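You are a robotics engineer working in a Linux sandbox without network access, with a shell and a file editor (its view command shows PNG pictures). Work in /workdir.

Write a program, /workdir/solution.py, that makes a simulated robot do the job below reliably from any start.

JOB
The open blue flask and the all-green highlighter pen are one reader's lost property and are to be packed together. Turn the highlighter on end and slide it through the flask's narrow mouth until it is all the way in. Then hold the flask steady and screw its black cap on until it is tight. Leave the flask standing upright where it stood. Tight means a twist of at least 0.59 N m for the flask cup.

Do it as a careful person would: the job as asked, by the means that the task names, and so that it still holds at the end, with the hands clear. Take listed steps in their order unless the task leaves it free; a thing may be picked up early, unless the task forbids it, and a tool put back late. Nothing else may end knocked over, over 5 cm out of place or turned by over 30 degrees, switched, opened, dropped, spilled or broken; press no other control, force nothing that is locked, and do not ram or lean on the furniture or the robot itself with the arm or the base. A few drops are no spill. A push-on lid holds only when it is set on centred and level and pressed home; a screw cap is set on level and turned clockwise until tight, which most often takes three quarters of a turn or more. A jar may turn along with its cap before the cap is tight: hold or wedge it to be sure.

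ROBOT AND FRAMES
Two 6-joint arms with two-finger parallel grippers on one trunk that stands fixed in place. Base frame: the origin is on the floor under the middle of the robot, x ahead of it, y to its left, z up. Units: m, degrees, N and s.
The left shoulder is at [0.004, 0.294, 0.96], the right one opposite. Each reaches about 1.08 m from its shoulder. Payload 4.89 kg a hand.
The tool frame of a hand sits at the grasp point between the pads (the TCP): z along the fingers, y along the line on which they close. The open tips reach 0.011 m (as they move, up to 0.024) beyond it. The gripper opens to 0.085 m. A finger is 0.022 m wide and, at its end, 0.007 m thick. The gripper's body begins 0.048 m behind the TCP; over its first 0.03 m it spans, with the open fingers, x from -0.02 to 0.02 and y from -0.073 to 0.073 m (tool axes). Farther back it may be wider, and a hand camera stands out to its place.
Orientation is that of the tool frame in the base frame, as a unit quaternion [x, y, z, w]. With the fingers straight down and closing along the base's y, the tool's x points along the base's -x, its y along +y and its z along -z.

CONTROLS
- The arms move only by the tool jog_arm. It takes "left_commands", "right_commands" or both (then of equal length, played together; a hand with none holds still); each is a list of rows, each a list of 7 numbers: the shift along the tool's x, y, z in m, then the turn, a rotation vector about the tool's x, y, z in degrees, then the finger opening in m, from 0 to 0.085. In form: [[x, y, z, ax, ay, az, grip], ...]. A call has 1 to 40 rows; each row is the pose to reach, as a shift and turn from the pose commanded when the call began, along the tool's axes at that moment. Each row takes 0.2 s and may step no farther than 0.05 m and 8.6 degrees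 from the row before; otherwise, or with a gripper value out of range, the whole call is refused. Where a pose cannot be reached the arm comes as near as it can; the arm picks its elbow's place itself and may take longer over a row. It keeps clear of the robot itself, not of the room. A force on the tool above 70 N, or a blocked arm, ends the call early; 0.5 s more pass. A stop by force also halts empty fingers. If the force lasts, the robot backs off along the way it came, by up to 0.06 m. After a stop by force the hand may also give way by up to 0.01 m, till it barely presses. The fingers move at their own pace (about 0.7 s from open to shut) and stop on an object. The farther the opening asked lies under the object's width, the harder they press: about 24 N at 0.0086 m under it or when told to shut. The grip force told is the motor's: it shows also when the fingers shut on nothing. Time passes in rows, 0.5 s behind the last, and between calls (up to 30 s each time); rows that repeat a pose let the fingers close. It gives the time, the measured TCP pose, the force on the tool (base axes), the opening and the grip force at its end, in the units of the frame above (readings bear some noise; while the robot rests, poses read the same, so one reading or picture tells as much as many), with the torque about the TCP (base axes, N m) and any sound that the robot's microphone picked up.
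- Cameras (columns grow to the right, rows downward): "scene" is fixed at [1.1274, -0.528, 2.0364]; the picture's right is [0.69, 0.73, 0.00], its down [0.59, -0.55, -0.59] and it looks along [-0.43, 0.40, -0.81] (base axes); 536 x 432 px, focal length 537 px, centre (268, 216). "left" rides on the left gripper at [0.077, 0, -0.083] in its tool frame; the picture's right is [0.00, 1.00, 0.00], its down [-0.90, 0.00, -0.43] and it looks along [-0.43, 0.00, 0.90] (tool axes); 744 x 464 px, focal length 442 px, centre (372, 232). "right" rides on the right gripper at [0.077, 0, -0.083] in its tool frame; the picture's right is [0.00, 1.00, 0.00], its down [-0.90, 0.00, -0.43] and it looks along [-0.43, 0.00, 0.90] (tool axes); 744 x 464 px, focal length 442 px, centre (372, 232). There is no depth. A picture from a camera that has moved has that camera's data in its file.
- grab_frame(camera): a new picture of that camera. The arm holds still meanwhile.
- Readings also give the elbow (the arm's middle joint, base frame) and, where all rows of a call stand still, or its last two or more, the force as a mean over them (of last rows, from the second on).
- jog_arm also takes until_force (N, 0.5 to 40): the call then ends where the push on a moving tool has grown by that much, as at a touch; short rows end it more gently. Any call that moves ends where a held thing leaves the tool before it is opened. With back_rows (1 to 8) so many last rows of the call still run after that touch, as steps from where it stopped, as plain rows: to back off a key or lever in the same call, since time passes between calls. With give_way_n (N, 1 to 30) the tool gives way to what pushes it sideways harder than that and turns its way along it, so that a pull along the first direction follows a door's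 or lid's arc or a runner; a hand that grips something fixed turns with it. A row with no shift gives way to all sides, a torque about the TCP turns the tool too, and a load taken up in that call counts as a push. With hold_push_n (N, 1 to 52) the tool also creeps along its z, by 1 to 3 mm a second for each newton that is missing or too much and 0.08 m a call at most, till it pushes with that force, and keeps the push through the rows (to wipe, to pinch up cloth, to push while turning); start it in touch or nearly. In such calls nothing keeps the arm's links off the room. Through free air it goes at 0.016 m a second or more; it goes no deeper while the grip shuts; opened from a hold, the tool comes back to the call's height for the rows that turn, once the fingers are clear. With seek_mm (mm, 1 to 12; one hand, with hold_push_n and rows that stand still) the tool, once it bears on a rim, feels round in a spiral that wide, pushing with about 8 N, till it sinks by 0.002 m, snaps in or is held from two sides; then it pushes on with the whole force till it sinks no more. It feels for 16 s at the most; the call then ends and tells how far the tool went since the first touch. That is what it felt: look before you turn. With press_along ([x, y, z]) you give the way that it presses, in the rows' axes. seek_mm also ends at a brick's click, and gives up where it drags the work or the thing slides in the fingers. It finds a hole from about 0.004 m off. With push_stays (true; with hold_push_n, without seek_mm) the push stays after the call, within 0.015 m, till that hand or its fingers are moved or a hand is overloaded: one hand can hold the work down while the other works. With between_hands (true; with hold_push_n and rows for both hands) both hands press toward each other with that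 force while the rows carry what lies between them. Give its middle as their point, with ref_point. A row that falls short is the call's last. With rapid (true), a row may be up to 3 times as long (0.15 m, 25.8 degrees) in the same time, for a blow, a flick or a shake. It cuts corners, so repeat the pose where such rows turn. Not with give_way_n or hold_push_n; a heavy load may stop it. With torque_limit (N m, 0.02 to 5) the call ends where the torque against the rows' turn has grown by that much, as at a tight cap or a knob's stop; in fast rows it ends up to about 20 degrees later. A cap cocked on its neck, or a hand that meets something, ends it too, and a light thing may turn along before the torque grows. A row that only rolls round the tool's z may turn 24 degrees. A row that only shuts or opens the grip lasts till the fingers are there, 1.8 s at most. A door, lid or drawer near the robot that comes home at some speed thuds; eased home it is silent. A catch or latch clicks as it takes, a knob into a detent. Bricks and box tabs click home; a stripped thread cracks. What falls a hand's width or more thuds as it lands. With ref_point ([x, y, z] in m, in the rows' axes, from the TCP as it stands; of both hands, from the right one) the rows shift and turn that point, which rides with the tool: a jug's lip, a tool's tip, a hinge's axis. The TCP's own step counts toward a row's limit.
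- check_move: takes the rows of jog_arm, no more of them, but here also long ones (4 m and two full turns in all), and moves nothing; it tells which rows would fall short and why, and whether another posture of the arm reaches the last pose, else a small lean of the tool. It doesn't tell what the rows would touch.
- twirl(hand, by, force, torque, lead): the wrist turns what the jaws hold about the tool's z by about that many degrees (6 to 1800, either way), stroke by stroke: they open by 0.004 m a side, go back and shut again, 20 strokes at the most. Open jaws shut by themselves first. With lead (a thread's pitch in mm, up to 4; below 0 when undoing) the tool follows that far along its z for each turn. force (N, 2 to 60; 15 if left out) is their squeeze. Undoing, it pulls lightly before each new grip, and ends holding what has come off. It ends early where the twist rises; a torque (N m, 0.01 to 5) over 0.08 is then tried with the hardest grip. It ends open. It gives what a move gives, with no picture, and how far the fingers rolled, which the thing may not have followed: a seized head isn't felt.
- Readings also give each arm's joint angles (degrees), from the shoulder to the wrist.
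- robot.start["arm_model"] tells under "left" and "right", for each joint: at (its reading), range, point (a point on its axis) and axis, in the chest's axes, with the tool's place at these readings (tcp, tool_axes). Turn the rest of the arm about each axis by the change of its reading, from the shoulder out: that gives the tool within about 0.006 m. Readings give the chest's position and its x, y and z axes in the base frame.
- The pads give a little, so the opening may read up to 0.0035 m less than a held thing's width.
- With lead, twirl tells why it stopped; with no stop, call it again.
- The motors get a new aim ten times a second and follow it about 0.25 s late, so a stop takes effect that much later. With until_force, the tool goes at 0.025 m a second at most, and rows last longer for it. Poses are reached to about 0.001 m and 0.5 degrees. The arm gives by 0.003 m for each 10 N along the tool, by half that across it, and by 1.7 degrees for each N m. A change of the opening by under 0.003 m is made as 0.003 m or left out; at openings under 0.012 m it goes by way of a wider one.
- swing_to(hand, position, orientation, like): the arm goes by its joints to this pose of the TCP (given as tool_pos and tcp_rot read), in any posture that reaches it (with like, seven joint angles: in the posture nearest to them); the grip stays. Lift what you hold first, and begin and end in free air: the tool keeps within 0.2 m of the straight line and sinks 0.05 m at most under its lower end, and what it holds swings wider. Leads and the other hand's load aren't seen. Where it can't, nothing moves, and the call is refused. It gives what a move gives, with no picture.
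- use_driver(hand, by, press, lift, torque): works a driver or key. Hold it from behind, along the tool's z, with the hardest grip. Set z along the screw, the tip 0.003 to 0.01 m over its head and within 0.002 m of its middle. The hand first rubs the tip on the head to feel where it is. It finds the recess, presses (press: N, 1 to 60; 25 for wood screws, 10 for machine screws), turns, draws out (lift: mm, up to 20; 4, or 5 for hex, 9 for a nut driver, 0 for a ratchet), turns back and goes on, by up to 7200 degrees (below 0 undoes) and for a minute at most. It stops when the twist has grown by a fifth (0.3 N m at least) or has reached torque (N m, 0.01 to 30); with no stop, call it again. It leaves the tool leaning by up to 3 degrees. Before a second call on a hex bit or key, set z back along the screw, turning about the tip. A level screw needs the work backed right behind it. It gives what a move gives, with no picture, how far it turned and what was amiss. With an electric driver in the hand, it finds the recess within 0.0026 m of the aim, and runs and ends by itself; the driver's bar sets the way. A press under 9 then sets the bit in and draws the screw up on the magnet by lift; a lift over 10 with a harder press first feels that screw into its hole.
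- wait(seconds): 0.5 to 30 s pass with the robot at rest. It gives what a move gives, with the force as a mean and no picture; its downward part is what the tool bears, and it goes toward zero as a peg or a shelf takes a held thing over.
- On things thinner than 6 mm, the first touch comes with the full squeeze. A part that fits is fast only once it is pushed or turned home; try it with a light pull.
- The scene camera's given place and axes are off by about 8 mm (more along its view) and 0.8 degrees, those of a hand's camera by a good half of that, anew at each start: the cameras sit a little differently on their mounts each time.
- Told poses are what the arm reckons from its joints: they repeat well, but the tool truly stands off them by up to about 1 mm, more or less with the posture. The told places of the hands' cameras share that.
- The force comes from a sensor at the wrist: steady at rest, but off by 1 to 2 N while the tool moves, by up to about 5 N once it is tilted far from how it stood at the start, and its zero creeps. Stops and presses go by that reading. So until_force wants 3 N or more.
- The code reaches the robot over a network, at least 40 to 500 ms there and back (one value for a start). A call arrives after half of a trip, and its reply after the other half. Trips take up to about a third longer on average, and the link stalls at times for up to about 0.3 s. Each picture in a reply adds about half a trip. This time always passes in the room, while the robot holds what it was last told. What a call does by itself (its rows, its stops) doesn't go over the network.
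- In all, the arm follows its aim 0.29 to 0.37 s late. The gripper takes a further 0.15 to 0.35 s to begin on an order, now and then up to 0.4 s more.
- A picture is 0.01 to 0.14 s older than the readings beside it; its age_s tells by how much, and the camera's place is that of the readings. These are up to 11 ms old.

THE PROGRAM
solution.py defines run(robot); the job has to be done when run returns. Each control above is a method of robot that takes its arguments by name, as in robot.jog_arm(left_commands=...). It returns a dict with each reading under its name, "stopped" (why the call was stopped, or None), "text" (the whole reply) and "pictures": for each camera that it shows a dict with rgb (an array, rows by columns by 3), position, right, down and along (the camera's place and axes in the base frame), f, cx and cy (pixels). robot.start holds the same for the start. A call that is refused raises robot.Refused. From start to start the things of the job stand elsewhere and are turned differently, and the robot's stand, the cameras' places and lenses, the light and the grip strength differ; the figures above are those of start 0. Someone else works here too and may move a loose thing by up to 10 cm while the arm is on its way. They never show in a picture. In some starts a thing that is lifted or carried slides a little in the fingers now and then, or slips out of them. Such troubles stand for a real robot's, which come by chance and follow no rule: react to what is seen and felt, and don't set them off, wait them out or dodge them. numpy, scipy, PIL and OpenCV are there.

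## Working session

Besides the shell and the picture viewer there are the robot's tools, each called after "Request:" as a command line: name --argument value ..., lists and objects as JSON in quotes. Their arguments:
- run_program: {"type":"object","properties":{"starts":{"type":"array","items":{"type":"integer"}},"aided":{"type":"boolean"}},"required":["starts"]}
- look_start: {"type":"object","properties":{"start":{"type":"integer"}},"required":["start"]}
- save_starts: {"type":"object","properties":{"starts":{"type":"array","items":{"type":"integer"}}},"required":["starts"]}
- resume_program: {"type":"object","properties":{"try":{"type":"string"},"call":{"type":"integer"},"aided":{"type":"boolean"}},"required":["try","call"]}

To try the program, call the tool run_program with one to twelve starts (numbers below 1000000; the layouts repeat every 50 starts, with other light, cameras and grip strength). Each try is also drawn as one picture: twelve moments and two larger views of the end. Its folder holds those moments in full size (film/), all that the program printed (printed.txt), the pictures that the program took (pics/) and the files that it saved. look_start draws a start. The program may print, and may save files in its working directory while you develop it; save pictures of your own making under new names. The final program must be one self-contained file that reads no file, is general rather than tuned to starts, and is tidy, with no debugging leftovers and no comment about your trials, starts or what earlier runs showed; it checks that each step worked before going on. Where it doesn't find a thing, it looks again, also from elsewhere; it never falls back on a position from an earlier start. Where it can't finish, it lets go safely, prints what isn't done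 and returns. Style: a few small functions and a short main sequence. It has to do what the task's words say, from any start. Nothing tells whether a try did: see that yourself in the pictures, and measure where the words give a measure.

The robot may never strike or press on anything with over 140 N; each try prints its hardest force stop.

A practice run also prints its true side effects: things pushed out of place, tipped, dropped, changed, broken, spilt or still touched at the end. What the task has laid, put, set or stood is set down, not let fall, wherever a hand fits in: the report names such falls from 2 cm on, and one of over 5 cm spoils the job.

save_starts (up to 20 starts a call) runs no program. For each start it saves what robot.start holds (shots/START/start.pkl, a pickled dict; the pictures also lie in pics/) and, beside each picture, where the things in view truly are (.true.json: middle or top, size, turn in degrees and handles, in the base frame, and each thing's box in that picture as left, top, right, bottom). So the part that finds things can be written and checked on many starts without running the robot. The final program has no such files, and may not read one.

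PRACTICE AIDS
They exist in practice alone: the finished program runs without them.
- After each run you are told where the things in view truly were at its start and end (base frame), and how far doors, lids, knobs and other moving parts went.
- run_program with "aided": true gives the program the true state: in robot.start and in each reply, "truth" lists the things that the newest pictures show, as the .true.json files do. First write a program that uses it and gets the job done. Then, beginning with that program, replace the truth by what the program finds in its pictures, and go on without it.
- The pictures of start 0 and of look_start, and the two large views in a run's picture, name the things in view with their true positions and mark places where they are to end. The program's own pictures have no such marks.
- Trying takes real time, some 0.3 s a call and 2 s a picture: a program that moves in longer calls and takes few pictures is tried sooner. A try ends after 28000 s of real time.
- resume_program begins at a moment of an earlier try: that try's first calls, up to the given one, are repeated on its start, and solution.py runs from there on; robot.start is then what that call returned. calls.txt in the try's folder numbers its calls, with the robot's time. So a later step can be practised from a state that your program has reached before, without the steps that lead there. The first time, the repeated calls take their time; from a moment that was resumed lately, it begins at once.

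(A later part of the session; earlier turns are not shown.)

View /workdir/m_hand.png

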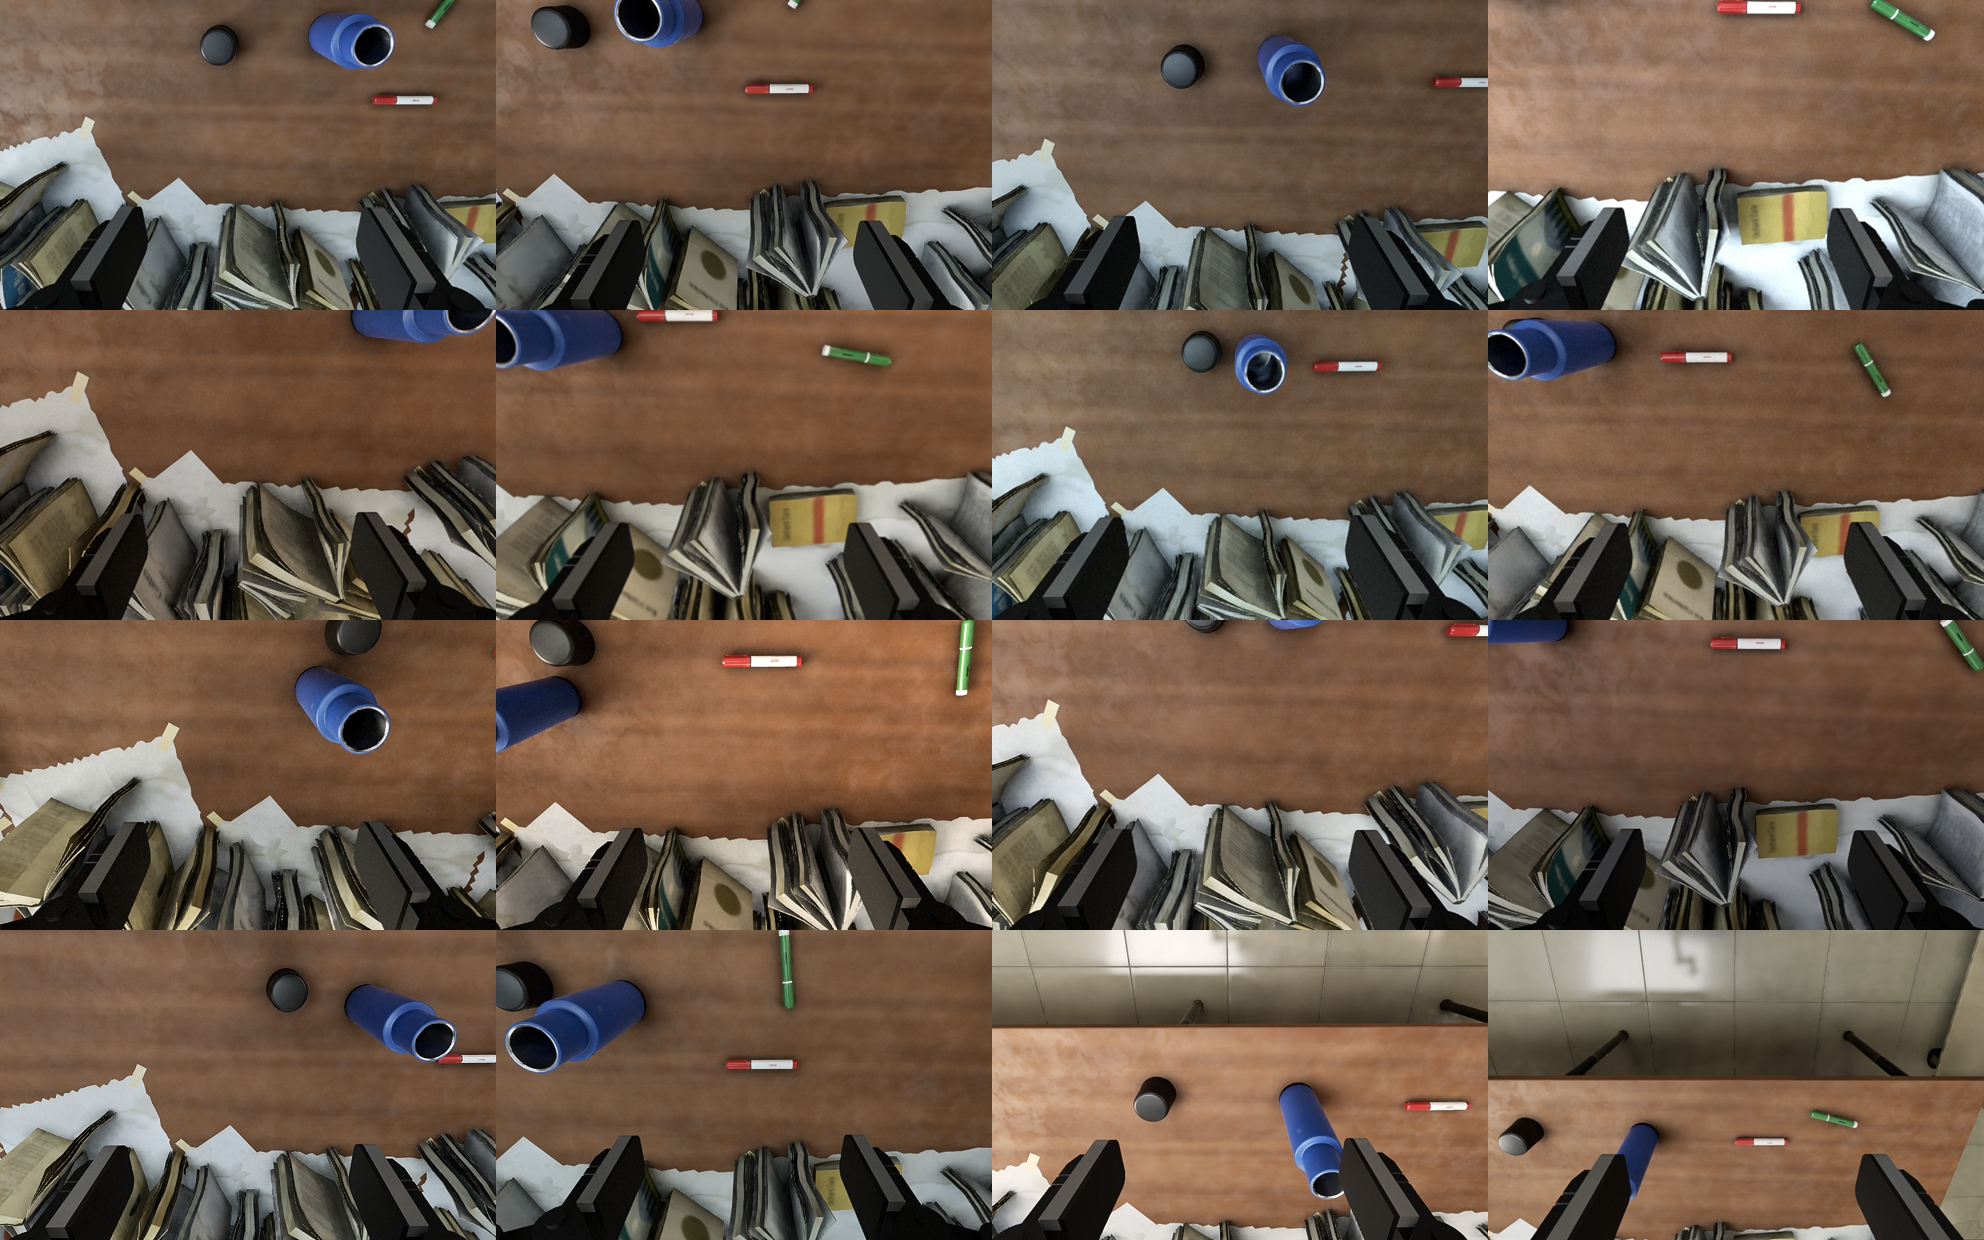

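```bash
cd /workdir; python3 - <<'E'
import pickle,json
for s in range(20,50):
    d=pickle.load(open(f'shots/{s}/start.pkl','rb'))
    th={}
    for c in ['scene','left','right']:
        for t in json.load(open(f'shots/{s}/pics/000_{c}.true.json'))['things']:
            th[t['name']]=t
    print(s,[(n[:4],t['centre'],t['size'][0],t['yaw']) for n,t in sorted(th.items())])
from PIL import Image
W=Image.new('RGB',(357*6,288*5))
for i in range(30):
    W.paste(Image.open(f'shots/{20+i}/pics/000_scene.png').resize((357,288)),((i%6)*357,(i//6)*288))
W.save('m_scene20.png')
E
```

```text
20 [('fann', [0.73, 0.138, 0.853], 0.192, -71.0), ('high', [0.417, 0.463, 0.758], 0.122, 35.0), ('mark', [0.35, 0.167, 0.759], 0.135, -90.0), ('vacu', [0.218, -0.085, 0.876], 0.076, 119.0)]
21 [('high', [0.345, 0.024, 0.758], 0.122, 52.0), ('vacu', [0.37, -0.141, 0.876], 0.076, -179.0)]
22 [('high', [0.383, 0.365, 0.758], 0.122, -146.0), ('vacu', [0.277, 0.028, 0.876], 0.076, -60.0)]
23 [('high', [0.289, 0.27, 0.758], 0.122, -39.0), ('vacu', [0.378, -0.071, 0.876], 0.076, -105.0)]
24 [('high', [0.273, 0.265, 0.758], 0.122, -137.0), ('vacu', [0.324, -0.148, 0.876], 0.076, -145.0)]
25 [('high', [0.64, 0.377, 0.758], 0.122, -153.0), ('vacu', [0.655, -0.23, 0.876], 0.076, -75.0)]
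26 [('high', [0.688, 0.381, 0.758], 0.122, 41.0), ('vacu', [0.774, -0.281, 0.876], 0.076, -130.0)]
27 [('high', [0.271, 0.132, 0.758], 0.122, -127.0), ('vacu', [0.429, -0.213, 0.876], 0.076, -156.0)]
28 [('high', [0.719, 0.384, 0.758], 0.122, 34.0), ('vacu', [0.713, -0.163, 0.876], 0.076, 5.0)]
29 [('high', [0.398, 0.403, 0.758], 0.122, 122.0), ('vacu', [0.421, -0.272, 0.876], 0.076, 149.0)]
30 [('high', [0.419, 0.307, 0.758], 0.122, 4.0), ('vacu', [0.424, -0.038, 0.876], 0.076, -84.0)]
31 [('high', [0.444, 0.328, 0.758], 0.122, 18.0), ('vacu', [0.584, -0.109, 0.876], 0.076, -50.0)]
32 [('high', [0.636, 0.405, 0.758], 0.122, 102.0), ('vacu', [0.745, -0.147, 0.876], 0.076, -73.0)]
33 [('high', [0.332, 0.375, 0.758], 0.122, -105.0), ('vacu', [0.357, -0.035, 0.876], 0.076, 139.0)]
34 [('high', [0.366, 0.544, 0.758], 0.122, 118.0), ('vacu', [0.355, -0.022, 0.876], 0.076, 65.0)]
35 [('high', [0.763, 0.324, 0.758], 0.122, 144.0), ('vacu', [0.846, -0.052, 0.876], 0.076, -36.0)]
36 [('high', [0.308, 0.297, 0.758], 0.122, 164.0), ('vacu', [0.311, -0.183, 0.876], 0.076, -38.0)]
37 [('high', [0.404, 0.563, 0.758], 0.122, 47.0), ('vacu', [0.428, 0.323, 0.876], 0.076, 68.0)]
38 [('high', [0.82, 0.313, 0.758], 0.122, 92.0), ('vacu', [0.76, 0.012, 0.876], 0.076, 90.0)]
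39 [('high', [0.358, 0.375, 0.758], 0.122, 66.0), ('vacu', [0.31, 0.04, 0.876], 0.076, -101.0)]
40 [('high', [0.708, 0.418, 0.758], 0.122, 105.0), ('vacu', [0.659, -0.118, 0.876], 0.076, -2.0)]
41 [('high', [0.424, 0.338, 0.758], 0.122, 32.0), ('vacu', [0.467, -0.123, 0.876], 0.076, -121.0)]
42 [('high', [0.365, 0.207, 0.758], 0.122, -53.0), ('vacu', [0.341, -0.191, 0.876], 0.076, -65.0)]
43 [('high', [0.323, 0.128, 0.758], 0.122, 121.0), ('vacu', [0.398, -0.042, 0.876], 0.076, 87.0)]
44 [('high', [0.673, 0.372, 0.758], 0.122, 28.0), ('vacu', [0.769, -0.264, 0.876], 0.076, -124.0)]
45 [('high', [0.771, 0.311, 0.758], 0.122, 44.0), ('vacu', [0.772, 0.082, 0.876], 0.076, 144.0)]
46 [('high', [0.287, 0.028, 0.758], 0.122, 68.0), ('mark', [0.4, -0.009, 0.759], 0.135, -90.0), ('vacu', [0.261, -0.212, 0.876], 0.076, -1.0)]
47 [('high', [0.291, 0.24, 0.758], 0.122, -29.0), ('vacu', [0.422, -0.08, 0.876], 0.076, -175.0)]
48 [('high', [0.29, 0.225, 0.758], 0.122, -114.0), ('mark', [0.35, -0.016, 0.759], 0.135, -90.0), ('vacu', [0.421, -0.22, 0.876], 0.076, 138.0)]
49 [('fann', [0.73, 0.188, 0.853], 0.192, -71.0), ('high', [0.417, 0.324, 0.758], 0.122, 167.0), ('vacu', [0.395, -0.018, 0.876], 0.076, -160.0)]
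```

View /workdir/m_scene20.png

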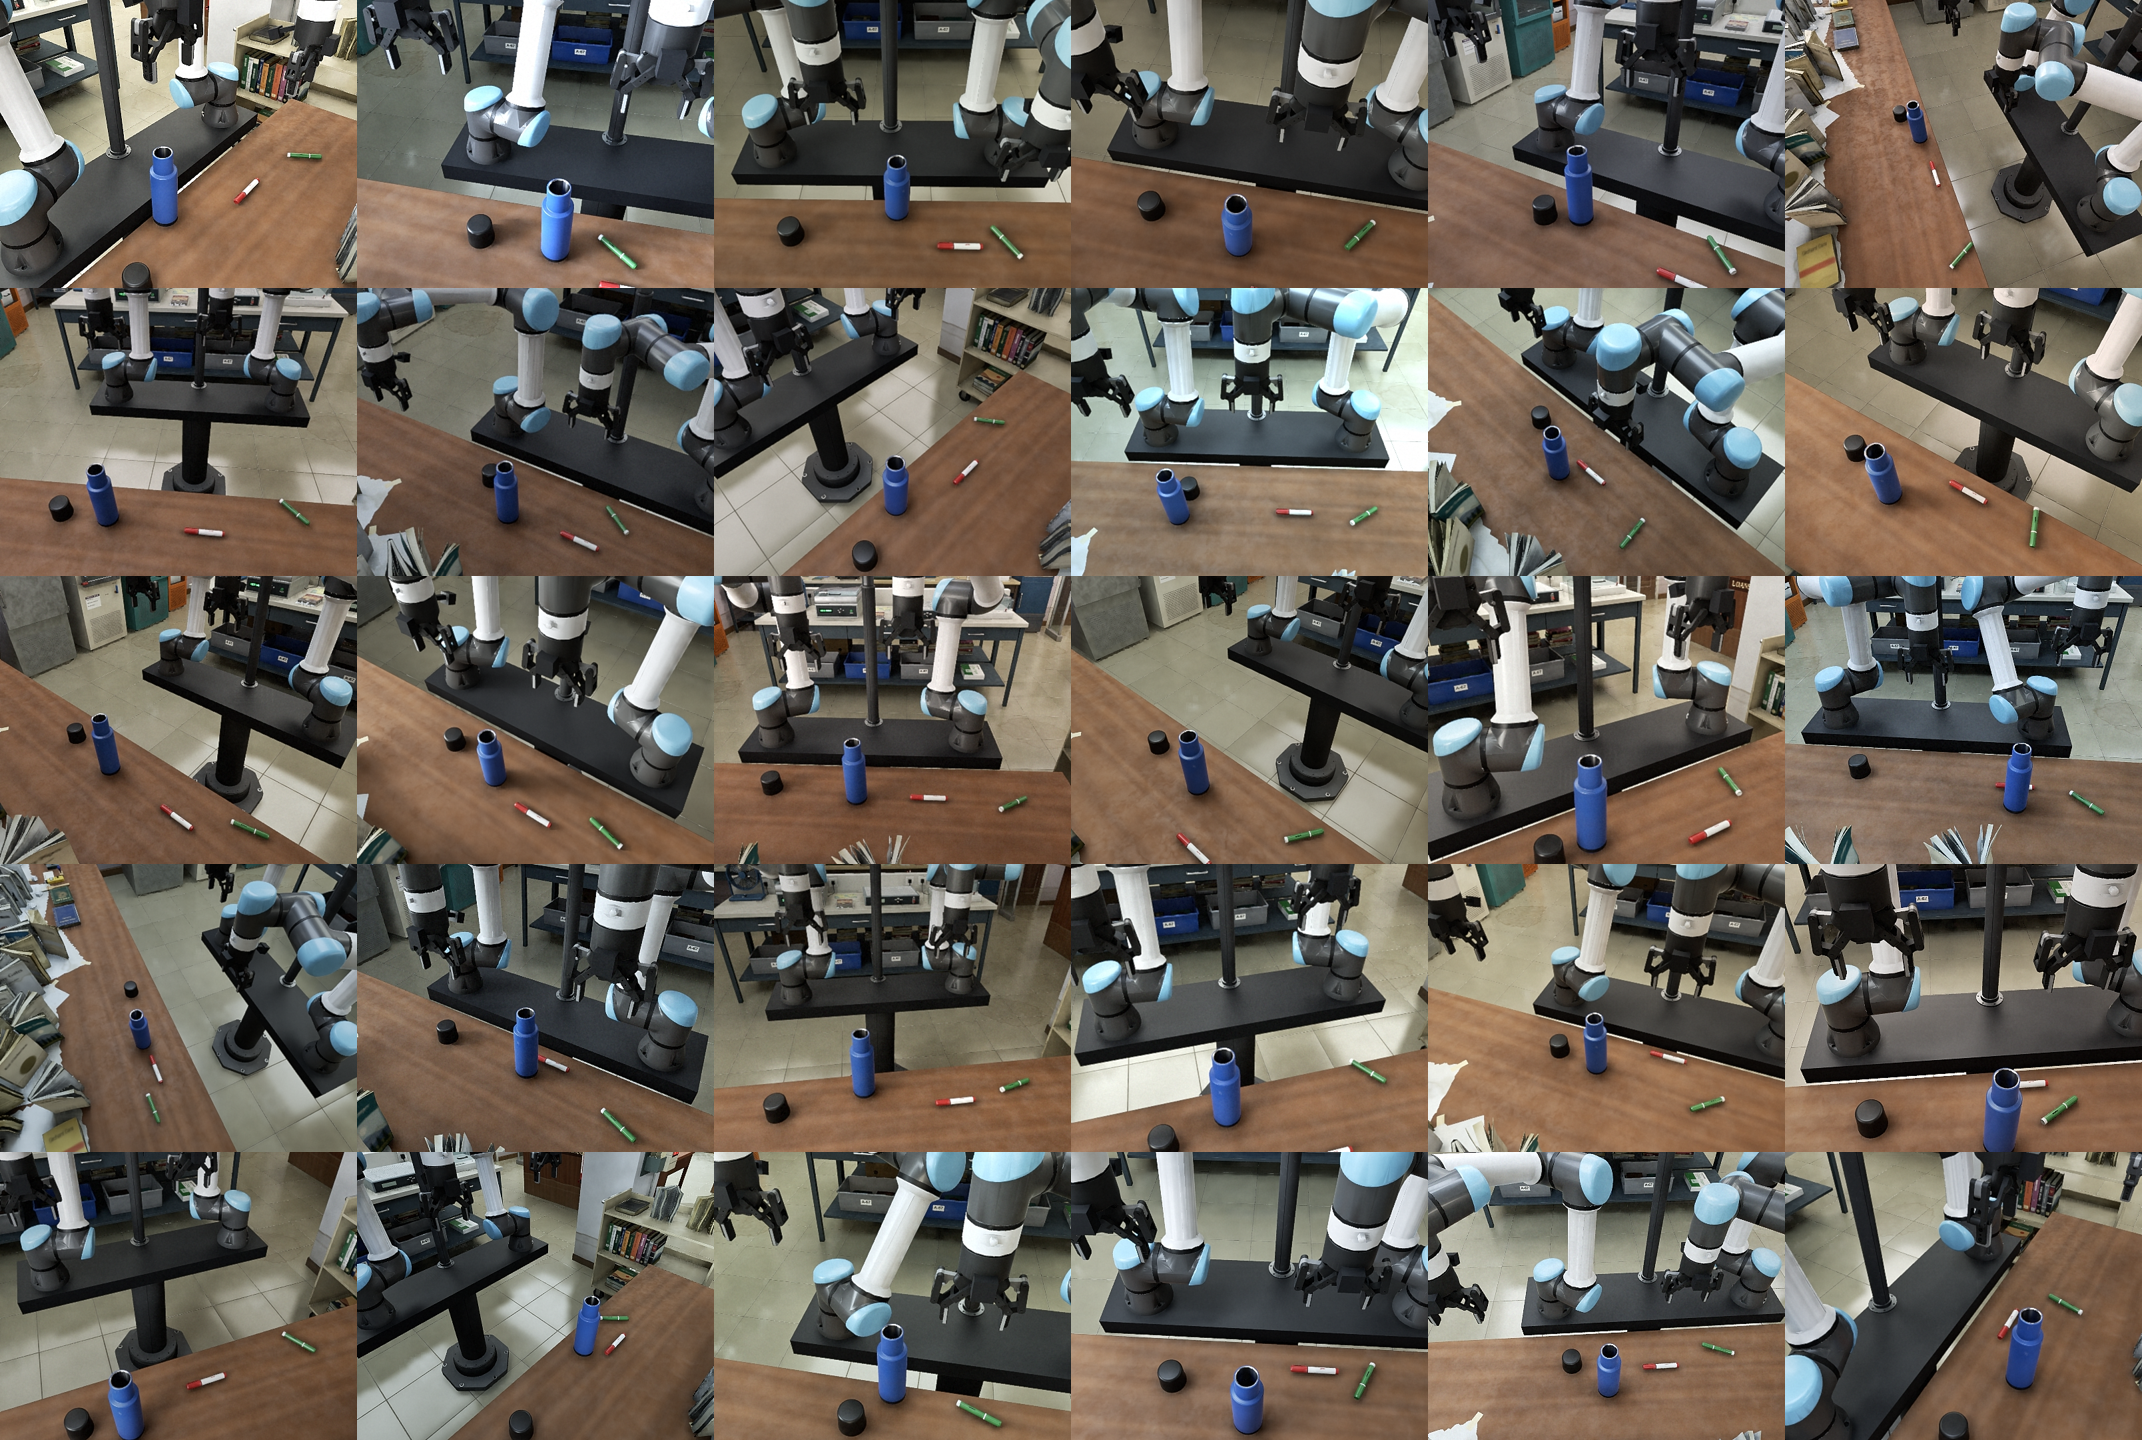

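```bash
cd /workdir; cat > solution.py <<'E'
import numpy as np, os, pickle, time
from scipy.spatial.transform import Rotation as Rot

class Hand:
    def __init__(s, robot, side):
        s.robot, s.side = robot, side
        s.take(robot.start); s.grip = 0.085
    def take(s, r):
        s.r = r
        s.p = np.array(r[s.side+'_tool_pos']); s.R = Rot.from_quat(r[s.side+'_tcp_rot']).as_matrix()
    def move(s, p, R=None, grip=None, **kw):
        R = s.R if R is None else R
        if grip is not None: s.grip = grip
        d = s.R.T@(np.array(p)-s.p); w = Rot.from_matrix(s.R.T@R).as_rotvec(degrees=True)
        n = int(max(1, np.ceil(np.linalg.norm(d)/0.04), np.ceil(np.linalg.norm(w)/8)))
        rows = [[*(d*k/n), *(w*k/n), s.grip] for k in range(1, n+1)]
        r = s.robot.jog_arm(**{s.side+'_commands': [[float(x) for x in row] for row in rows]}, **kw)
        s.take(r); return r

def down(yaw):
    return Rot.from_euler('z', yaw, degrees=True).as_matrix()@np.diag([-1., 1, -1])

def run(robot):
    print(os.getcwd(), os.listdir('.'))
    print(robot.start.get('truth'))
    R = Hand(robot, 'right'); L = Hand(robot, 'left')
    fl = [t for t in robot.start['truth'] if 'flask' in t['name']][0]['centre']
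    r = L.move([0.4, 0.4, 1.2])
    print(r['text']); print(r.keys(), r['pictures'].keys()); print(r.get('truth'))
    pics = []
    for yaw, z, off in [(0,1.15,0.0),(0,1.08,0.0),(90,1.08,0),(-90,1.08,0),(0,1.10,0.077)]:
        r = R.move([fl[0]+off, fl[1], z], down(yaw))
        print(r['text'])
        g = robot.grab_frame(camera='right')
        print(g['text'], g.keys())
        pics.append((g['pictures']['right'], R.p, R.R))
    r = robot.check_move(right_commands=[[0,0,0.1,0,0,0,0.085],[-0.9,0,0,0,0,0,0.085]])
    print(r)
    r = robot.wait(seconds=0.5); print(r['text'])
    pickle.dump(pics, open('pics.pkl','wb'))
E
```

```text
(no output)
```

Request:
run_program --starts '[3]' --aided true

```text
start 3: the program ran to its end; ended at 21 s after 13 calls; force stops 0; side effects: none; picture: runs/004_start3/film.png
truly, at the start (base frame, m): highlighter middle [0.417, 0.374, 0.758], turned 81.0 degrees; vacuum flask middle [0.379, -0.081, 0.876], turned 34.0 degrees
truly, at the end (base frame, m): highlighter middle [0.417, 0.374, 0.758], turned 81.0 degrees; vacuum flask middle [0.379, -0.081, 0.876], turned 34.0 degrees; marker pen middle [0.35, 0.057, 0.759], turned -90.0 degrees; flask cup middle [0.32, -0.3, 0.783], turned -90.0 degrees; fanned book middle [0.76, -0.202, 0.865], turned -53.0 degrees; fanned book middle [0.73, 0.138, 0.853], turned -71.0 degrees
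, 1.0, 0.001, -0.003]
right_wrist_force: [0.2, 0.5, -0.1]
right_ft_torque: [-0.09, 0.02, -0.02]
right_width: 0.0852
right_finger_force: 0.0
right_joint angles: [25.6, 2.0, 0.0, 94.2, 95.9, 89.8, 25.7]
right_elbow: [0.07, -0.407, 1.385]
right joints allow a turn about the tool's z of: [150.0, -200.0]
chest position: [-0.0001, 0.0, 0.9601]
chest axes: [[1.0, 0.0, 0.0], [0.0, 1.0, 0.0], [0.0, 0.0, 1.0]]
taken dict_keys(['stopped', 'text', 'taken', 'truth', 'pictures'])
{'stopped': None, 'text': 'right hand would fall short: row 2 (row 2: joint 3 at its end (1 is at the shoulder); short by 0.508 m and 0.0 degrees; no clear posture reaches the last pose from here)', 'right hand would fall short': 'row 2 (row 2: joint 3 at its end (1 is at the shoulder); short by 0.508 m and 0.0 degrees; no clear posture reaches the last pose from here)', 'truth': [{'name': 'highlighter', 'centre': [0.417, 0.374, 0.758], 'size': [0.122, 0.017, 0.017], 'yaw': 81.0, 'tilt': 0, 'foot_top_z': [0.75, 0.767]}, {'name': 'vacuum flask', 'centre': [0.379, -0.081, 0.876], 'size': [0.076, 0.076, 0.253], 'yaw': 34.0, 'tilt': 0, 'foot_top_z': [0.75, 1.003]}, {'name': 'marker pen', 'centre': [0.35, 0.057, 0.759], 'size': [0.135, 0.02, 0.018], 'yaw': -90.0, 'tilt': 0, 'foot_top_z': [0.75, 0.768]}, {'name': 'flask cup', 'centre': [0.32, -0.3, 0.783], 'size': [0.074, 0.072, 0.066], 'yaw': -90.0, 'tilt': 0, 'foot_top_z': [0.75, 0.816]}, {'name': 'fanned book', 'centre': [0.76, -0.202, 0.865], 'size': [0.168, 0.169, 0.23], 'yaw': -53.0, 'tilt': 0, 'foot_top_z': [0.75, 0.98]}, {'name': 'fanned book', 'centre': [0.73, 0.138, 0.853], 'size': [0.192, 0.142, 0.206], 'yaw': -71.0, 'tilt': 0, 'foot_top_z': [0.75, 0.956]}], 'pictures': {}}
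time_s: 21.0
left_tool_pos: [0.3999, 0.4001, 1.1997]
left_tcp_rot: [0.0, 1.0, 0.0, 0.0]
left_wrist_force: [-0.1, -0.1, 0.0]
left_mean force: [-0.03, -0.13, -0.08]
left_ft_torque: [0.03, -0.02, -0.01]
left_width: 0.0852
left_finger_force: 0.1
left_joint angles: [-19.8, -23.3, 0.0, 99.8, 76.5, 90.0, -19.9]
left_elbow: [-0.096, 0.356, 1.35]
right_tool_pos: [0.4555, -0.0809, 1.1002]
right_tcp_rot: [0.002, 1.0, 0.001, -0.003]
right_wrist_force: [0.0, 0.7, 0.2]
right_mean force: [-0.02, 0.32, -0.13]
right_ft_torque: [-0.1, -0.01, -0.01]
right_width: 0.0852
right_finger_force: 0.0
right_joint angles: [25.6, 2.0, 0.0, 94.2, 96.0, 89.8, 25.8]
right_elbow: [0.07, -0.407, 1.385]
chest position: [-0.0001, 0.0, 0.9601]
chest axes: [[1.0, 0.0, 0.0], [0.0, 1.0, 0.0], [0.0, 0.0, 1.0]]
```

```bash
cd /workdir; ls -R runs/004_start3; cat runs/004_start3/calls.txt; head -c 5000 runs/004_start3/printed.txt; ls
```

```text
runs/004_start3:
calls.txt
film
film.png
pics
pics.pkl
printed.txt
solution.py

runs/004_start3/film:
00_0s.png
01_0s.png
02_6s.png
03_6s.png
04_6s.png
05_15s.png
06_15s.png
07_21s.png
08_21s.png
09_21s.png
10_21s.png
11_21s.png

runs/004_start3/pics:
000_left.json
000_left.png
000_right.json
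000_right.png
000_scene.json
000_scene.png
003_right.json
003_right.png
006_right.json
006_right.png
008_right.json
008_right.png
011_right.json
011_right.png
013_right.json
013_right.png
1 2.0 s jog_arm
2 4.3 s jog_arm
3 4.6 s grab_frame
4 6.0 s jog_arm
5 6.3 s grab_frame
6 9.7 s jog_arm
7 9.9 s grab_frame
8 15.5 s jog_arm
9 15.7 s grab_frame
10 19.1 s jog_arm
11 19.4 s grab_frame
12 19.7 s check_move
13 21.0 s wait
/workdir/runs/004_start3 ['.link', 'solution.py', 'printed.txt', 'pics']
[{'name': 'highlighter', 'centre': [0.417, 0.374, 0.758], 'size': [0.122, 0.017, 0.017], 'yaw': 81.0, 'tilt': 0, 'foot_top_z': [0.75, 0.767]}, {'name': 'vacuum flask', 'centre': [0.379, -0.081, 0.876], 'size': [0.076, 0.076, 0.253], 'yaw': 34.0, 'tilt': 0, 'foot_top_z': [0.75, 1.003]}]
time_s: 2.0
left_tool_pos: [0.3996, 0.4002, 1.1997]
left_tcp_rot: [0.0, 1.0, -0.002, 0.001]
left_wrist_force: [0.0, 0.1, 0.0]
left_ft_torque: [-0.01, -0.01, -0.01]
left_width: 0.0852
left_finger_force: 0.1
left_joint angles: [-20.0, -23.4, 0.0, 99.8, 76.5, 89.8, -20.1]
left_elbow: [-0.096, 0.356, 1.35]
right_tool_pos: [0.4711, -0.3038, 1.2436]
right_tcp_rot: [0.0, 1.0, 0.0, 0.001]
right_wrist_force: [-0.2, 0.1, 0.1]
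right_ft_torque: [-0.01, -0.01, 0.0]
right_width: 0.0852
right_finger_force: 0.1
right_joint angles: [-2.5, -9.7, 0.0, 83.9, 74.3, 90.0, -2.5]
right_elbow: [-0.0119, -0.41, 1.3789]
left joints allow a turn about the tool's z of: [150.0, -190.0]
chest position: [-0.0002, 0.0, 0.9601]
chest axes: [[1.0, 0.0001, 0.0], [-0.0001, 1.0, 0.0], [0.0, 0.0, 1.0]]
dict_keys(['stopped', 'text', 'time_s', 'left_tool_pos', 'left_tcp_rot', 'left_wrist_force', 'left_ft_torque', 'left_width', 'left_finger_force', 'left_joint angles', 'left_elbow', 'right_tool_pos', 'right_tcp_rot', 'right_wrist_force', 'right_ft_torque', 'right_width', 'right_finger_force', 'right_joint angles', 'right_elbow', "left joints allow a turn about the tool's z of", 'chest position', 'chest axes', 'truth', 'pictures']) dict_keys([])
[{'name': 'highlighter', 'centre': [0.417, 0.374, 0.758], 'size': [0.122, 0.017, 0.017], 'yaw': 81.0, 'tilt': 0, 'foot_top_z': [0.75, 0.767]}, {'name': 'vacuum flask', 'centre': [0.379, -0.081, 0.876], 'size': [0.076, 0.076, 0.253], 'yaw': 34.0, 'tilt': 0, 'foot_top_z': [0.75, 1.003]}]
time_s: 4.3
left_tool_pos: [0.3999, 0.4001, 1.1997]
left_tcp_rot: [0.0, 1.0, 0.0, 0.0]
left_wrist_force: [0.2, 0.1, -0.1]
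left_ft_torque: [-0.01, 0.02, -0.01]
left_width: 0.0852
left_finger_force: 0.1
left_joint angles: [-19.8, -23.3, 0.0, 99.8, 76.5, 90.0, -19.9]
left_elbow: [-0.096, 0.356, 1.35]
right_tool_pos: [0.3785, -0.0803, 1.1493]
right_tcp_rot: [0.0, 1.0, -0.002, 0.001]
right_wrist_force: [0.2, 0.3, 0.1]
right_ft_torque: [-0.02, 0.03, 0.0]
right_width: 0.0852
right_finger_force: 0.1
right_joint angles: [30.2, -6.2, 0.0, 94.9, 88.7, 90.2, 30.2]
right_elbow: [0.017, -0.437, 1.383]
right joints allow a turn about the tool's z of: [140.0, -200.0]
chest position: [-0.0001, 0.0, 0.9601]
chest axes: [[1.0, 0.0, 0.0], [0.0, 1.0, 0.0], [0.0, 0.0, 1.0]]
taken dict_keys(['stopped', 'text', 'taken', 'truth', 'pictures'])
time_s: 6.0
left_tool_pos: [0.3999, 0.4, 1.1997]
left_tcp_rot: [0.0, 1.0, 0.0, 0.0]
left_wrist_force: [0.0, 0.0, 0.1]
left_ft_torque: [0.01, 0.0, -0.01]
left_width: 0.0852
left_finger_force: 0.0
left_joint angles: [-19.8, -23.3, 0.0, 99.8, 76.5, 90.0, -19.9]
left_elbow: [-0.096, 0.356, 1.35]
right_tool_pos: [0.3796, -0.0812, 1.0804]
right_tcp_rot: [0.0, 1.0, 0.0, 0.0]
right_wrist_force: [0.1, -0.4, -0.1]
right_ft_torque: [0.06, 0.01, 0.0]
right_width: 0.0852
right_finger_force: 0.1
right_joint angles: [30.0, -5.6, 0.0, 104.4, 98.8, 90.0, 30.0]
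right_elbow: [0.021, -0.435, 1.383]
right joints allow a turn about the tool's z of: [140.0, -200.0]
chest position: [-0.0001, 0.0, 0.9601]
chest axes: [[1.0, 0.0, 0.0], [0.0, 1.0, 0.0], [0.0, 0.0, 1.0]]
taken dict_keys(['stopped', 'text', 'taken', 'truth', 'pictures'])
time_s: 9.7
left_tool_pos: [0.3999, 0.4, 1.1997]
left_tcp_rot: [0.0, 1.0, 0.0, 0.0]
left_wrist_force: [0.1, -0.1, 0.2]
left_ft_torque: [0.02, 0.01, -0.01]
left_width: 0.0852
left_finger_force: 0.0
left_joint angles: [-19.8, -23.3, 0.0, 99.8, 76.5, 90.0, -19.9]
left_elbow: [-0.096, 0.356, 1.35]
right_tool_pos: [0.3786, -0.0812, 1.0803]
right_tcp_rot: [-0.707, 0.708, 0.001, -0.001]
right_wrist_force: [0.2, -0.3, 0.0]
right_ft_torque: [0.04, 0.03, 0.0]
right_width: 0.0852
right_finger_force: 0.1
right_joint angles: [30.0, -5.7, 0.0, 104.6, 98.9, 89.9, -59.9]
right_elbow: [0.02, -0.4351, 1.383]
right joints allow a turn about the tool's z of: [230.0, -110.0]
chest position: [-0.0001, 0.0, 0.9601]
chest axes: [[1.0, 0.0, 0.0], [0.0, 1.0, 0.0], [0.0, 0.0, 1.0]]
taken dict_keys(['stopped', 'text', 'taken', 'truth', 'pictures'])
time_s: 15.5
left_tool_pos: [0.3999, 0.4001, 1.1997]
left_tcp_rot: [0.0, 1.0, 0.0, 0.0]
left_wrist_force: [-0.3, 0.0, -0.2]
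left_ft_torque: [0.02, -0.04, -0.02]
left_width: 0.0852
left_finger_force: 0.0
left_joint angles: [-19.8, -23.3, 0.0, 99.8, 76.5, 90.0, -19.9]
left_elbow: [-0.096, 0.356, 1.35]
right_tool_pos: [0.3792, -0.0813, 1.0796]
right_tcp_rot: [0.706, 0.708, 0.002, 0.001]
right_wrist_force: [0.4, 0.2, 0.2]
right_ft_torque: [-0.02, 0.07, -0.01]
right_width: 0.0852
right_finger_force: 0.0
right_joint angles: [30.0, -5.7, 0.0, 104.7, 99.2, 90.0, 119.8]
right_elbow: [0.02, -0.4351, 1.383]
right joints allow a turn about the tool'sm_hand.png
m_scene0.png
m_scene10.png
m_scene20.png
pics
runs
shots
show.py
solution.py
start0
```

View /workdir/runs/004_start3/film.png

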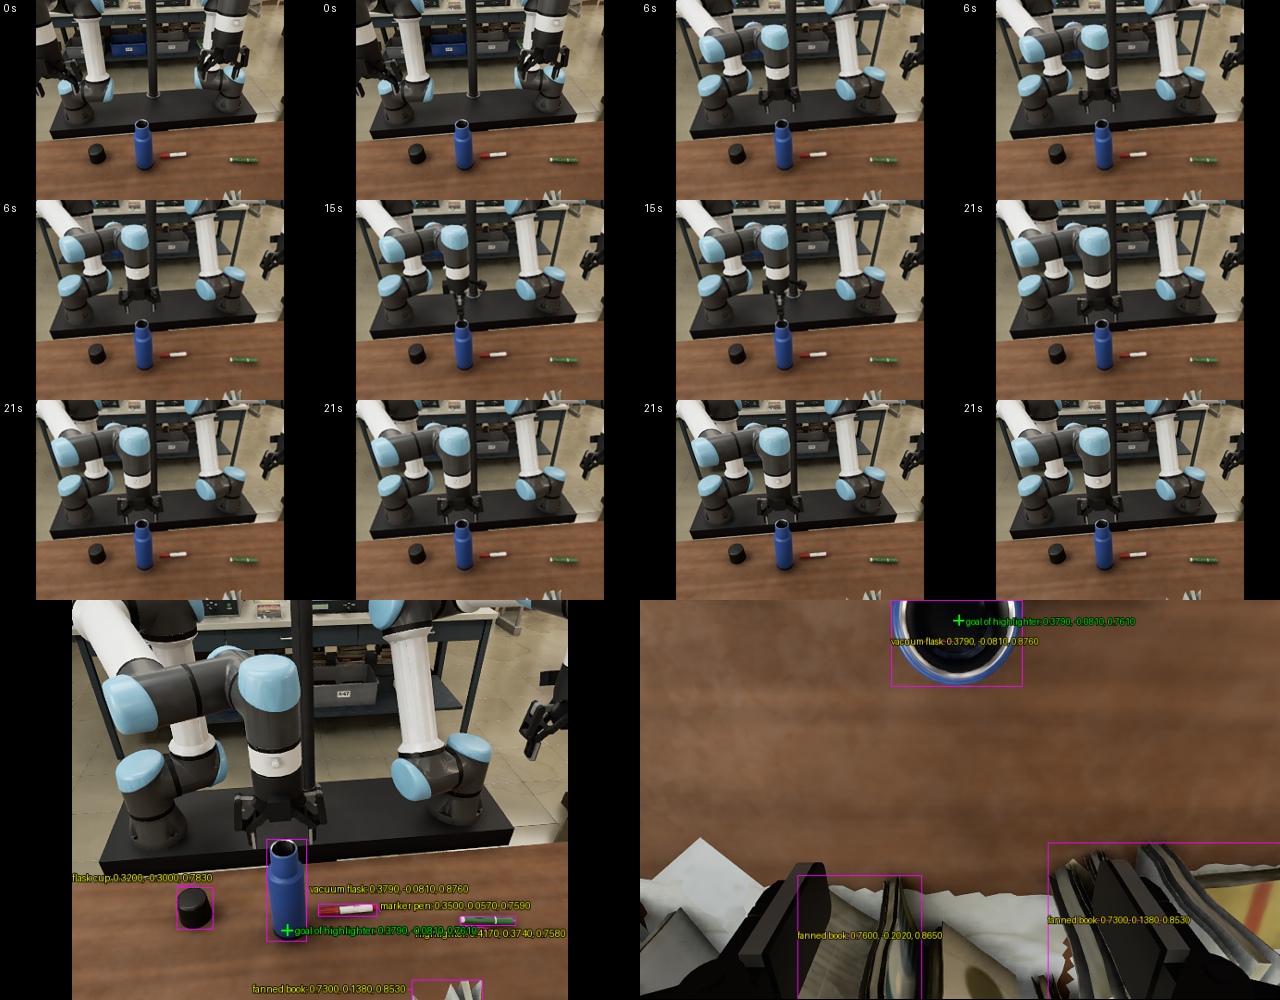

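```bash
cd /workdir; python3 -c "
from PIL import Image
W=Image.new('RGB',(744*2,464*2))
for i,n in enumerate(['003','006','008','011']):
    W.paste(Image.open(f'runs/004_start3/pics/{n}_right.png'),((i%2)*744,(i//2)*464))
W.save('m.png')
"; cat runs/004_start3/pics/006_right.json
```

```text
{"position": [0.3018, -0.081, 1.1627], "right": [0.0003, 1.0, -0.0006], "down": [0.9027, -0.0001, 0.4303], "along": [0.4303, -0.0007, -0.9027], "f": 442.4, "cx": 372.0, "cy": 232.0, "age_s": 0.035}
```

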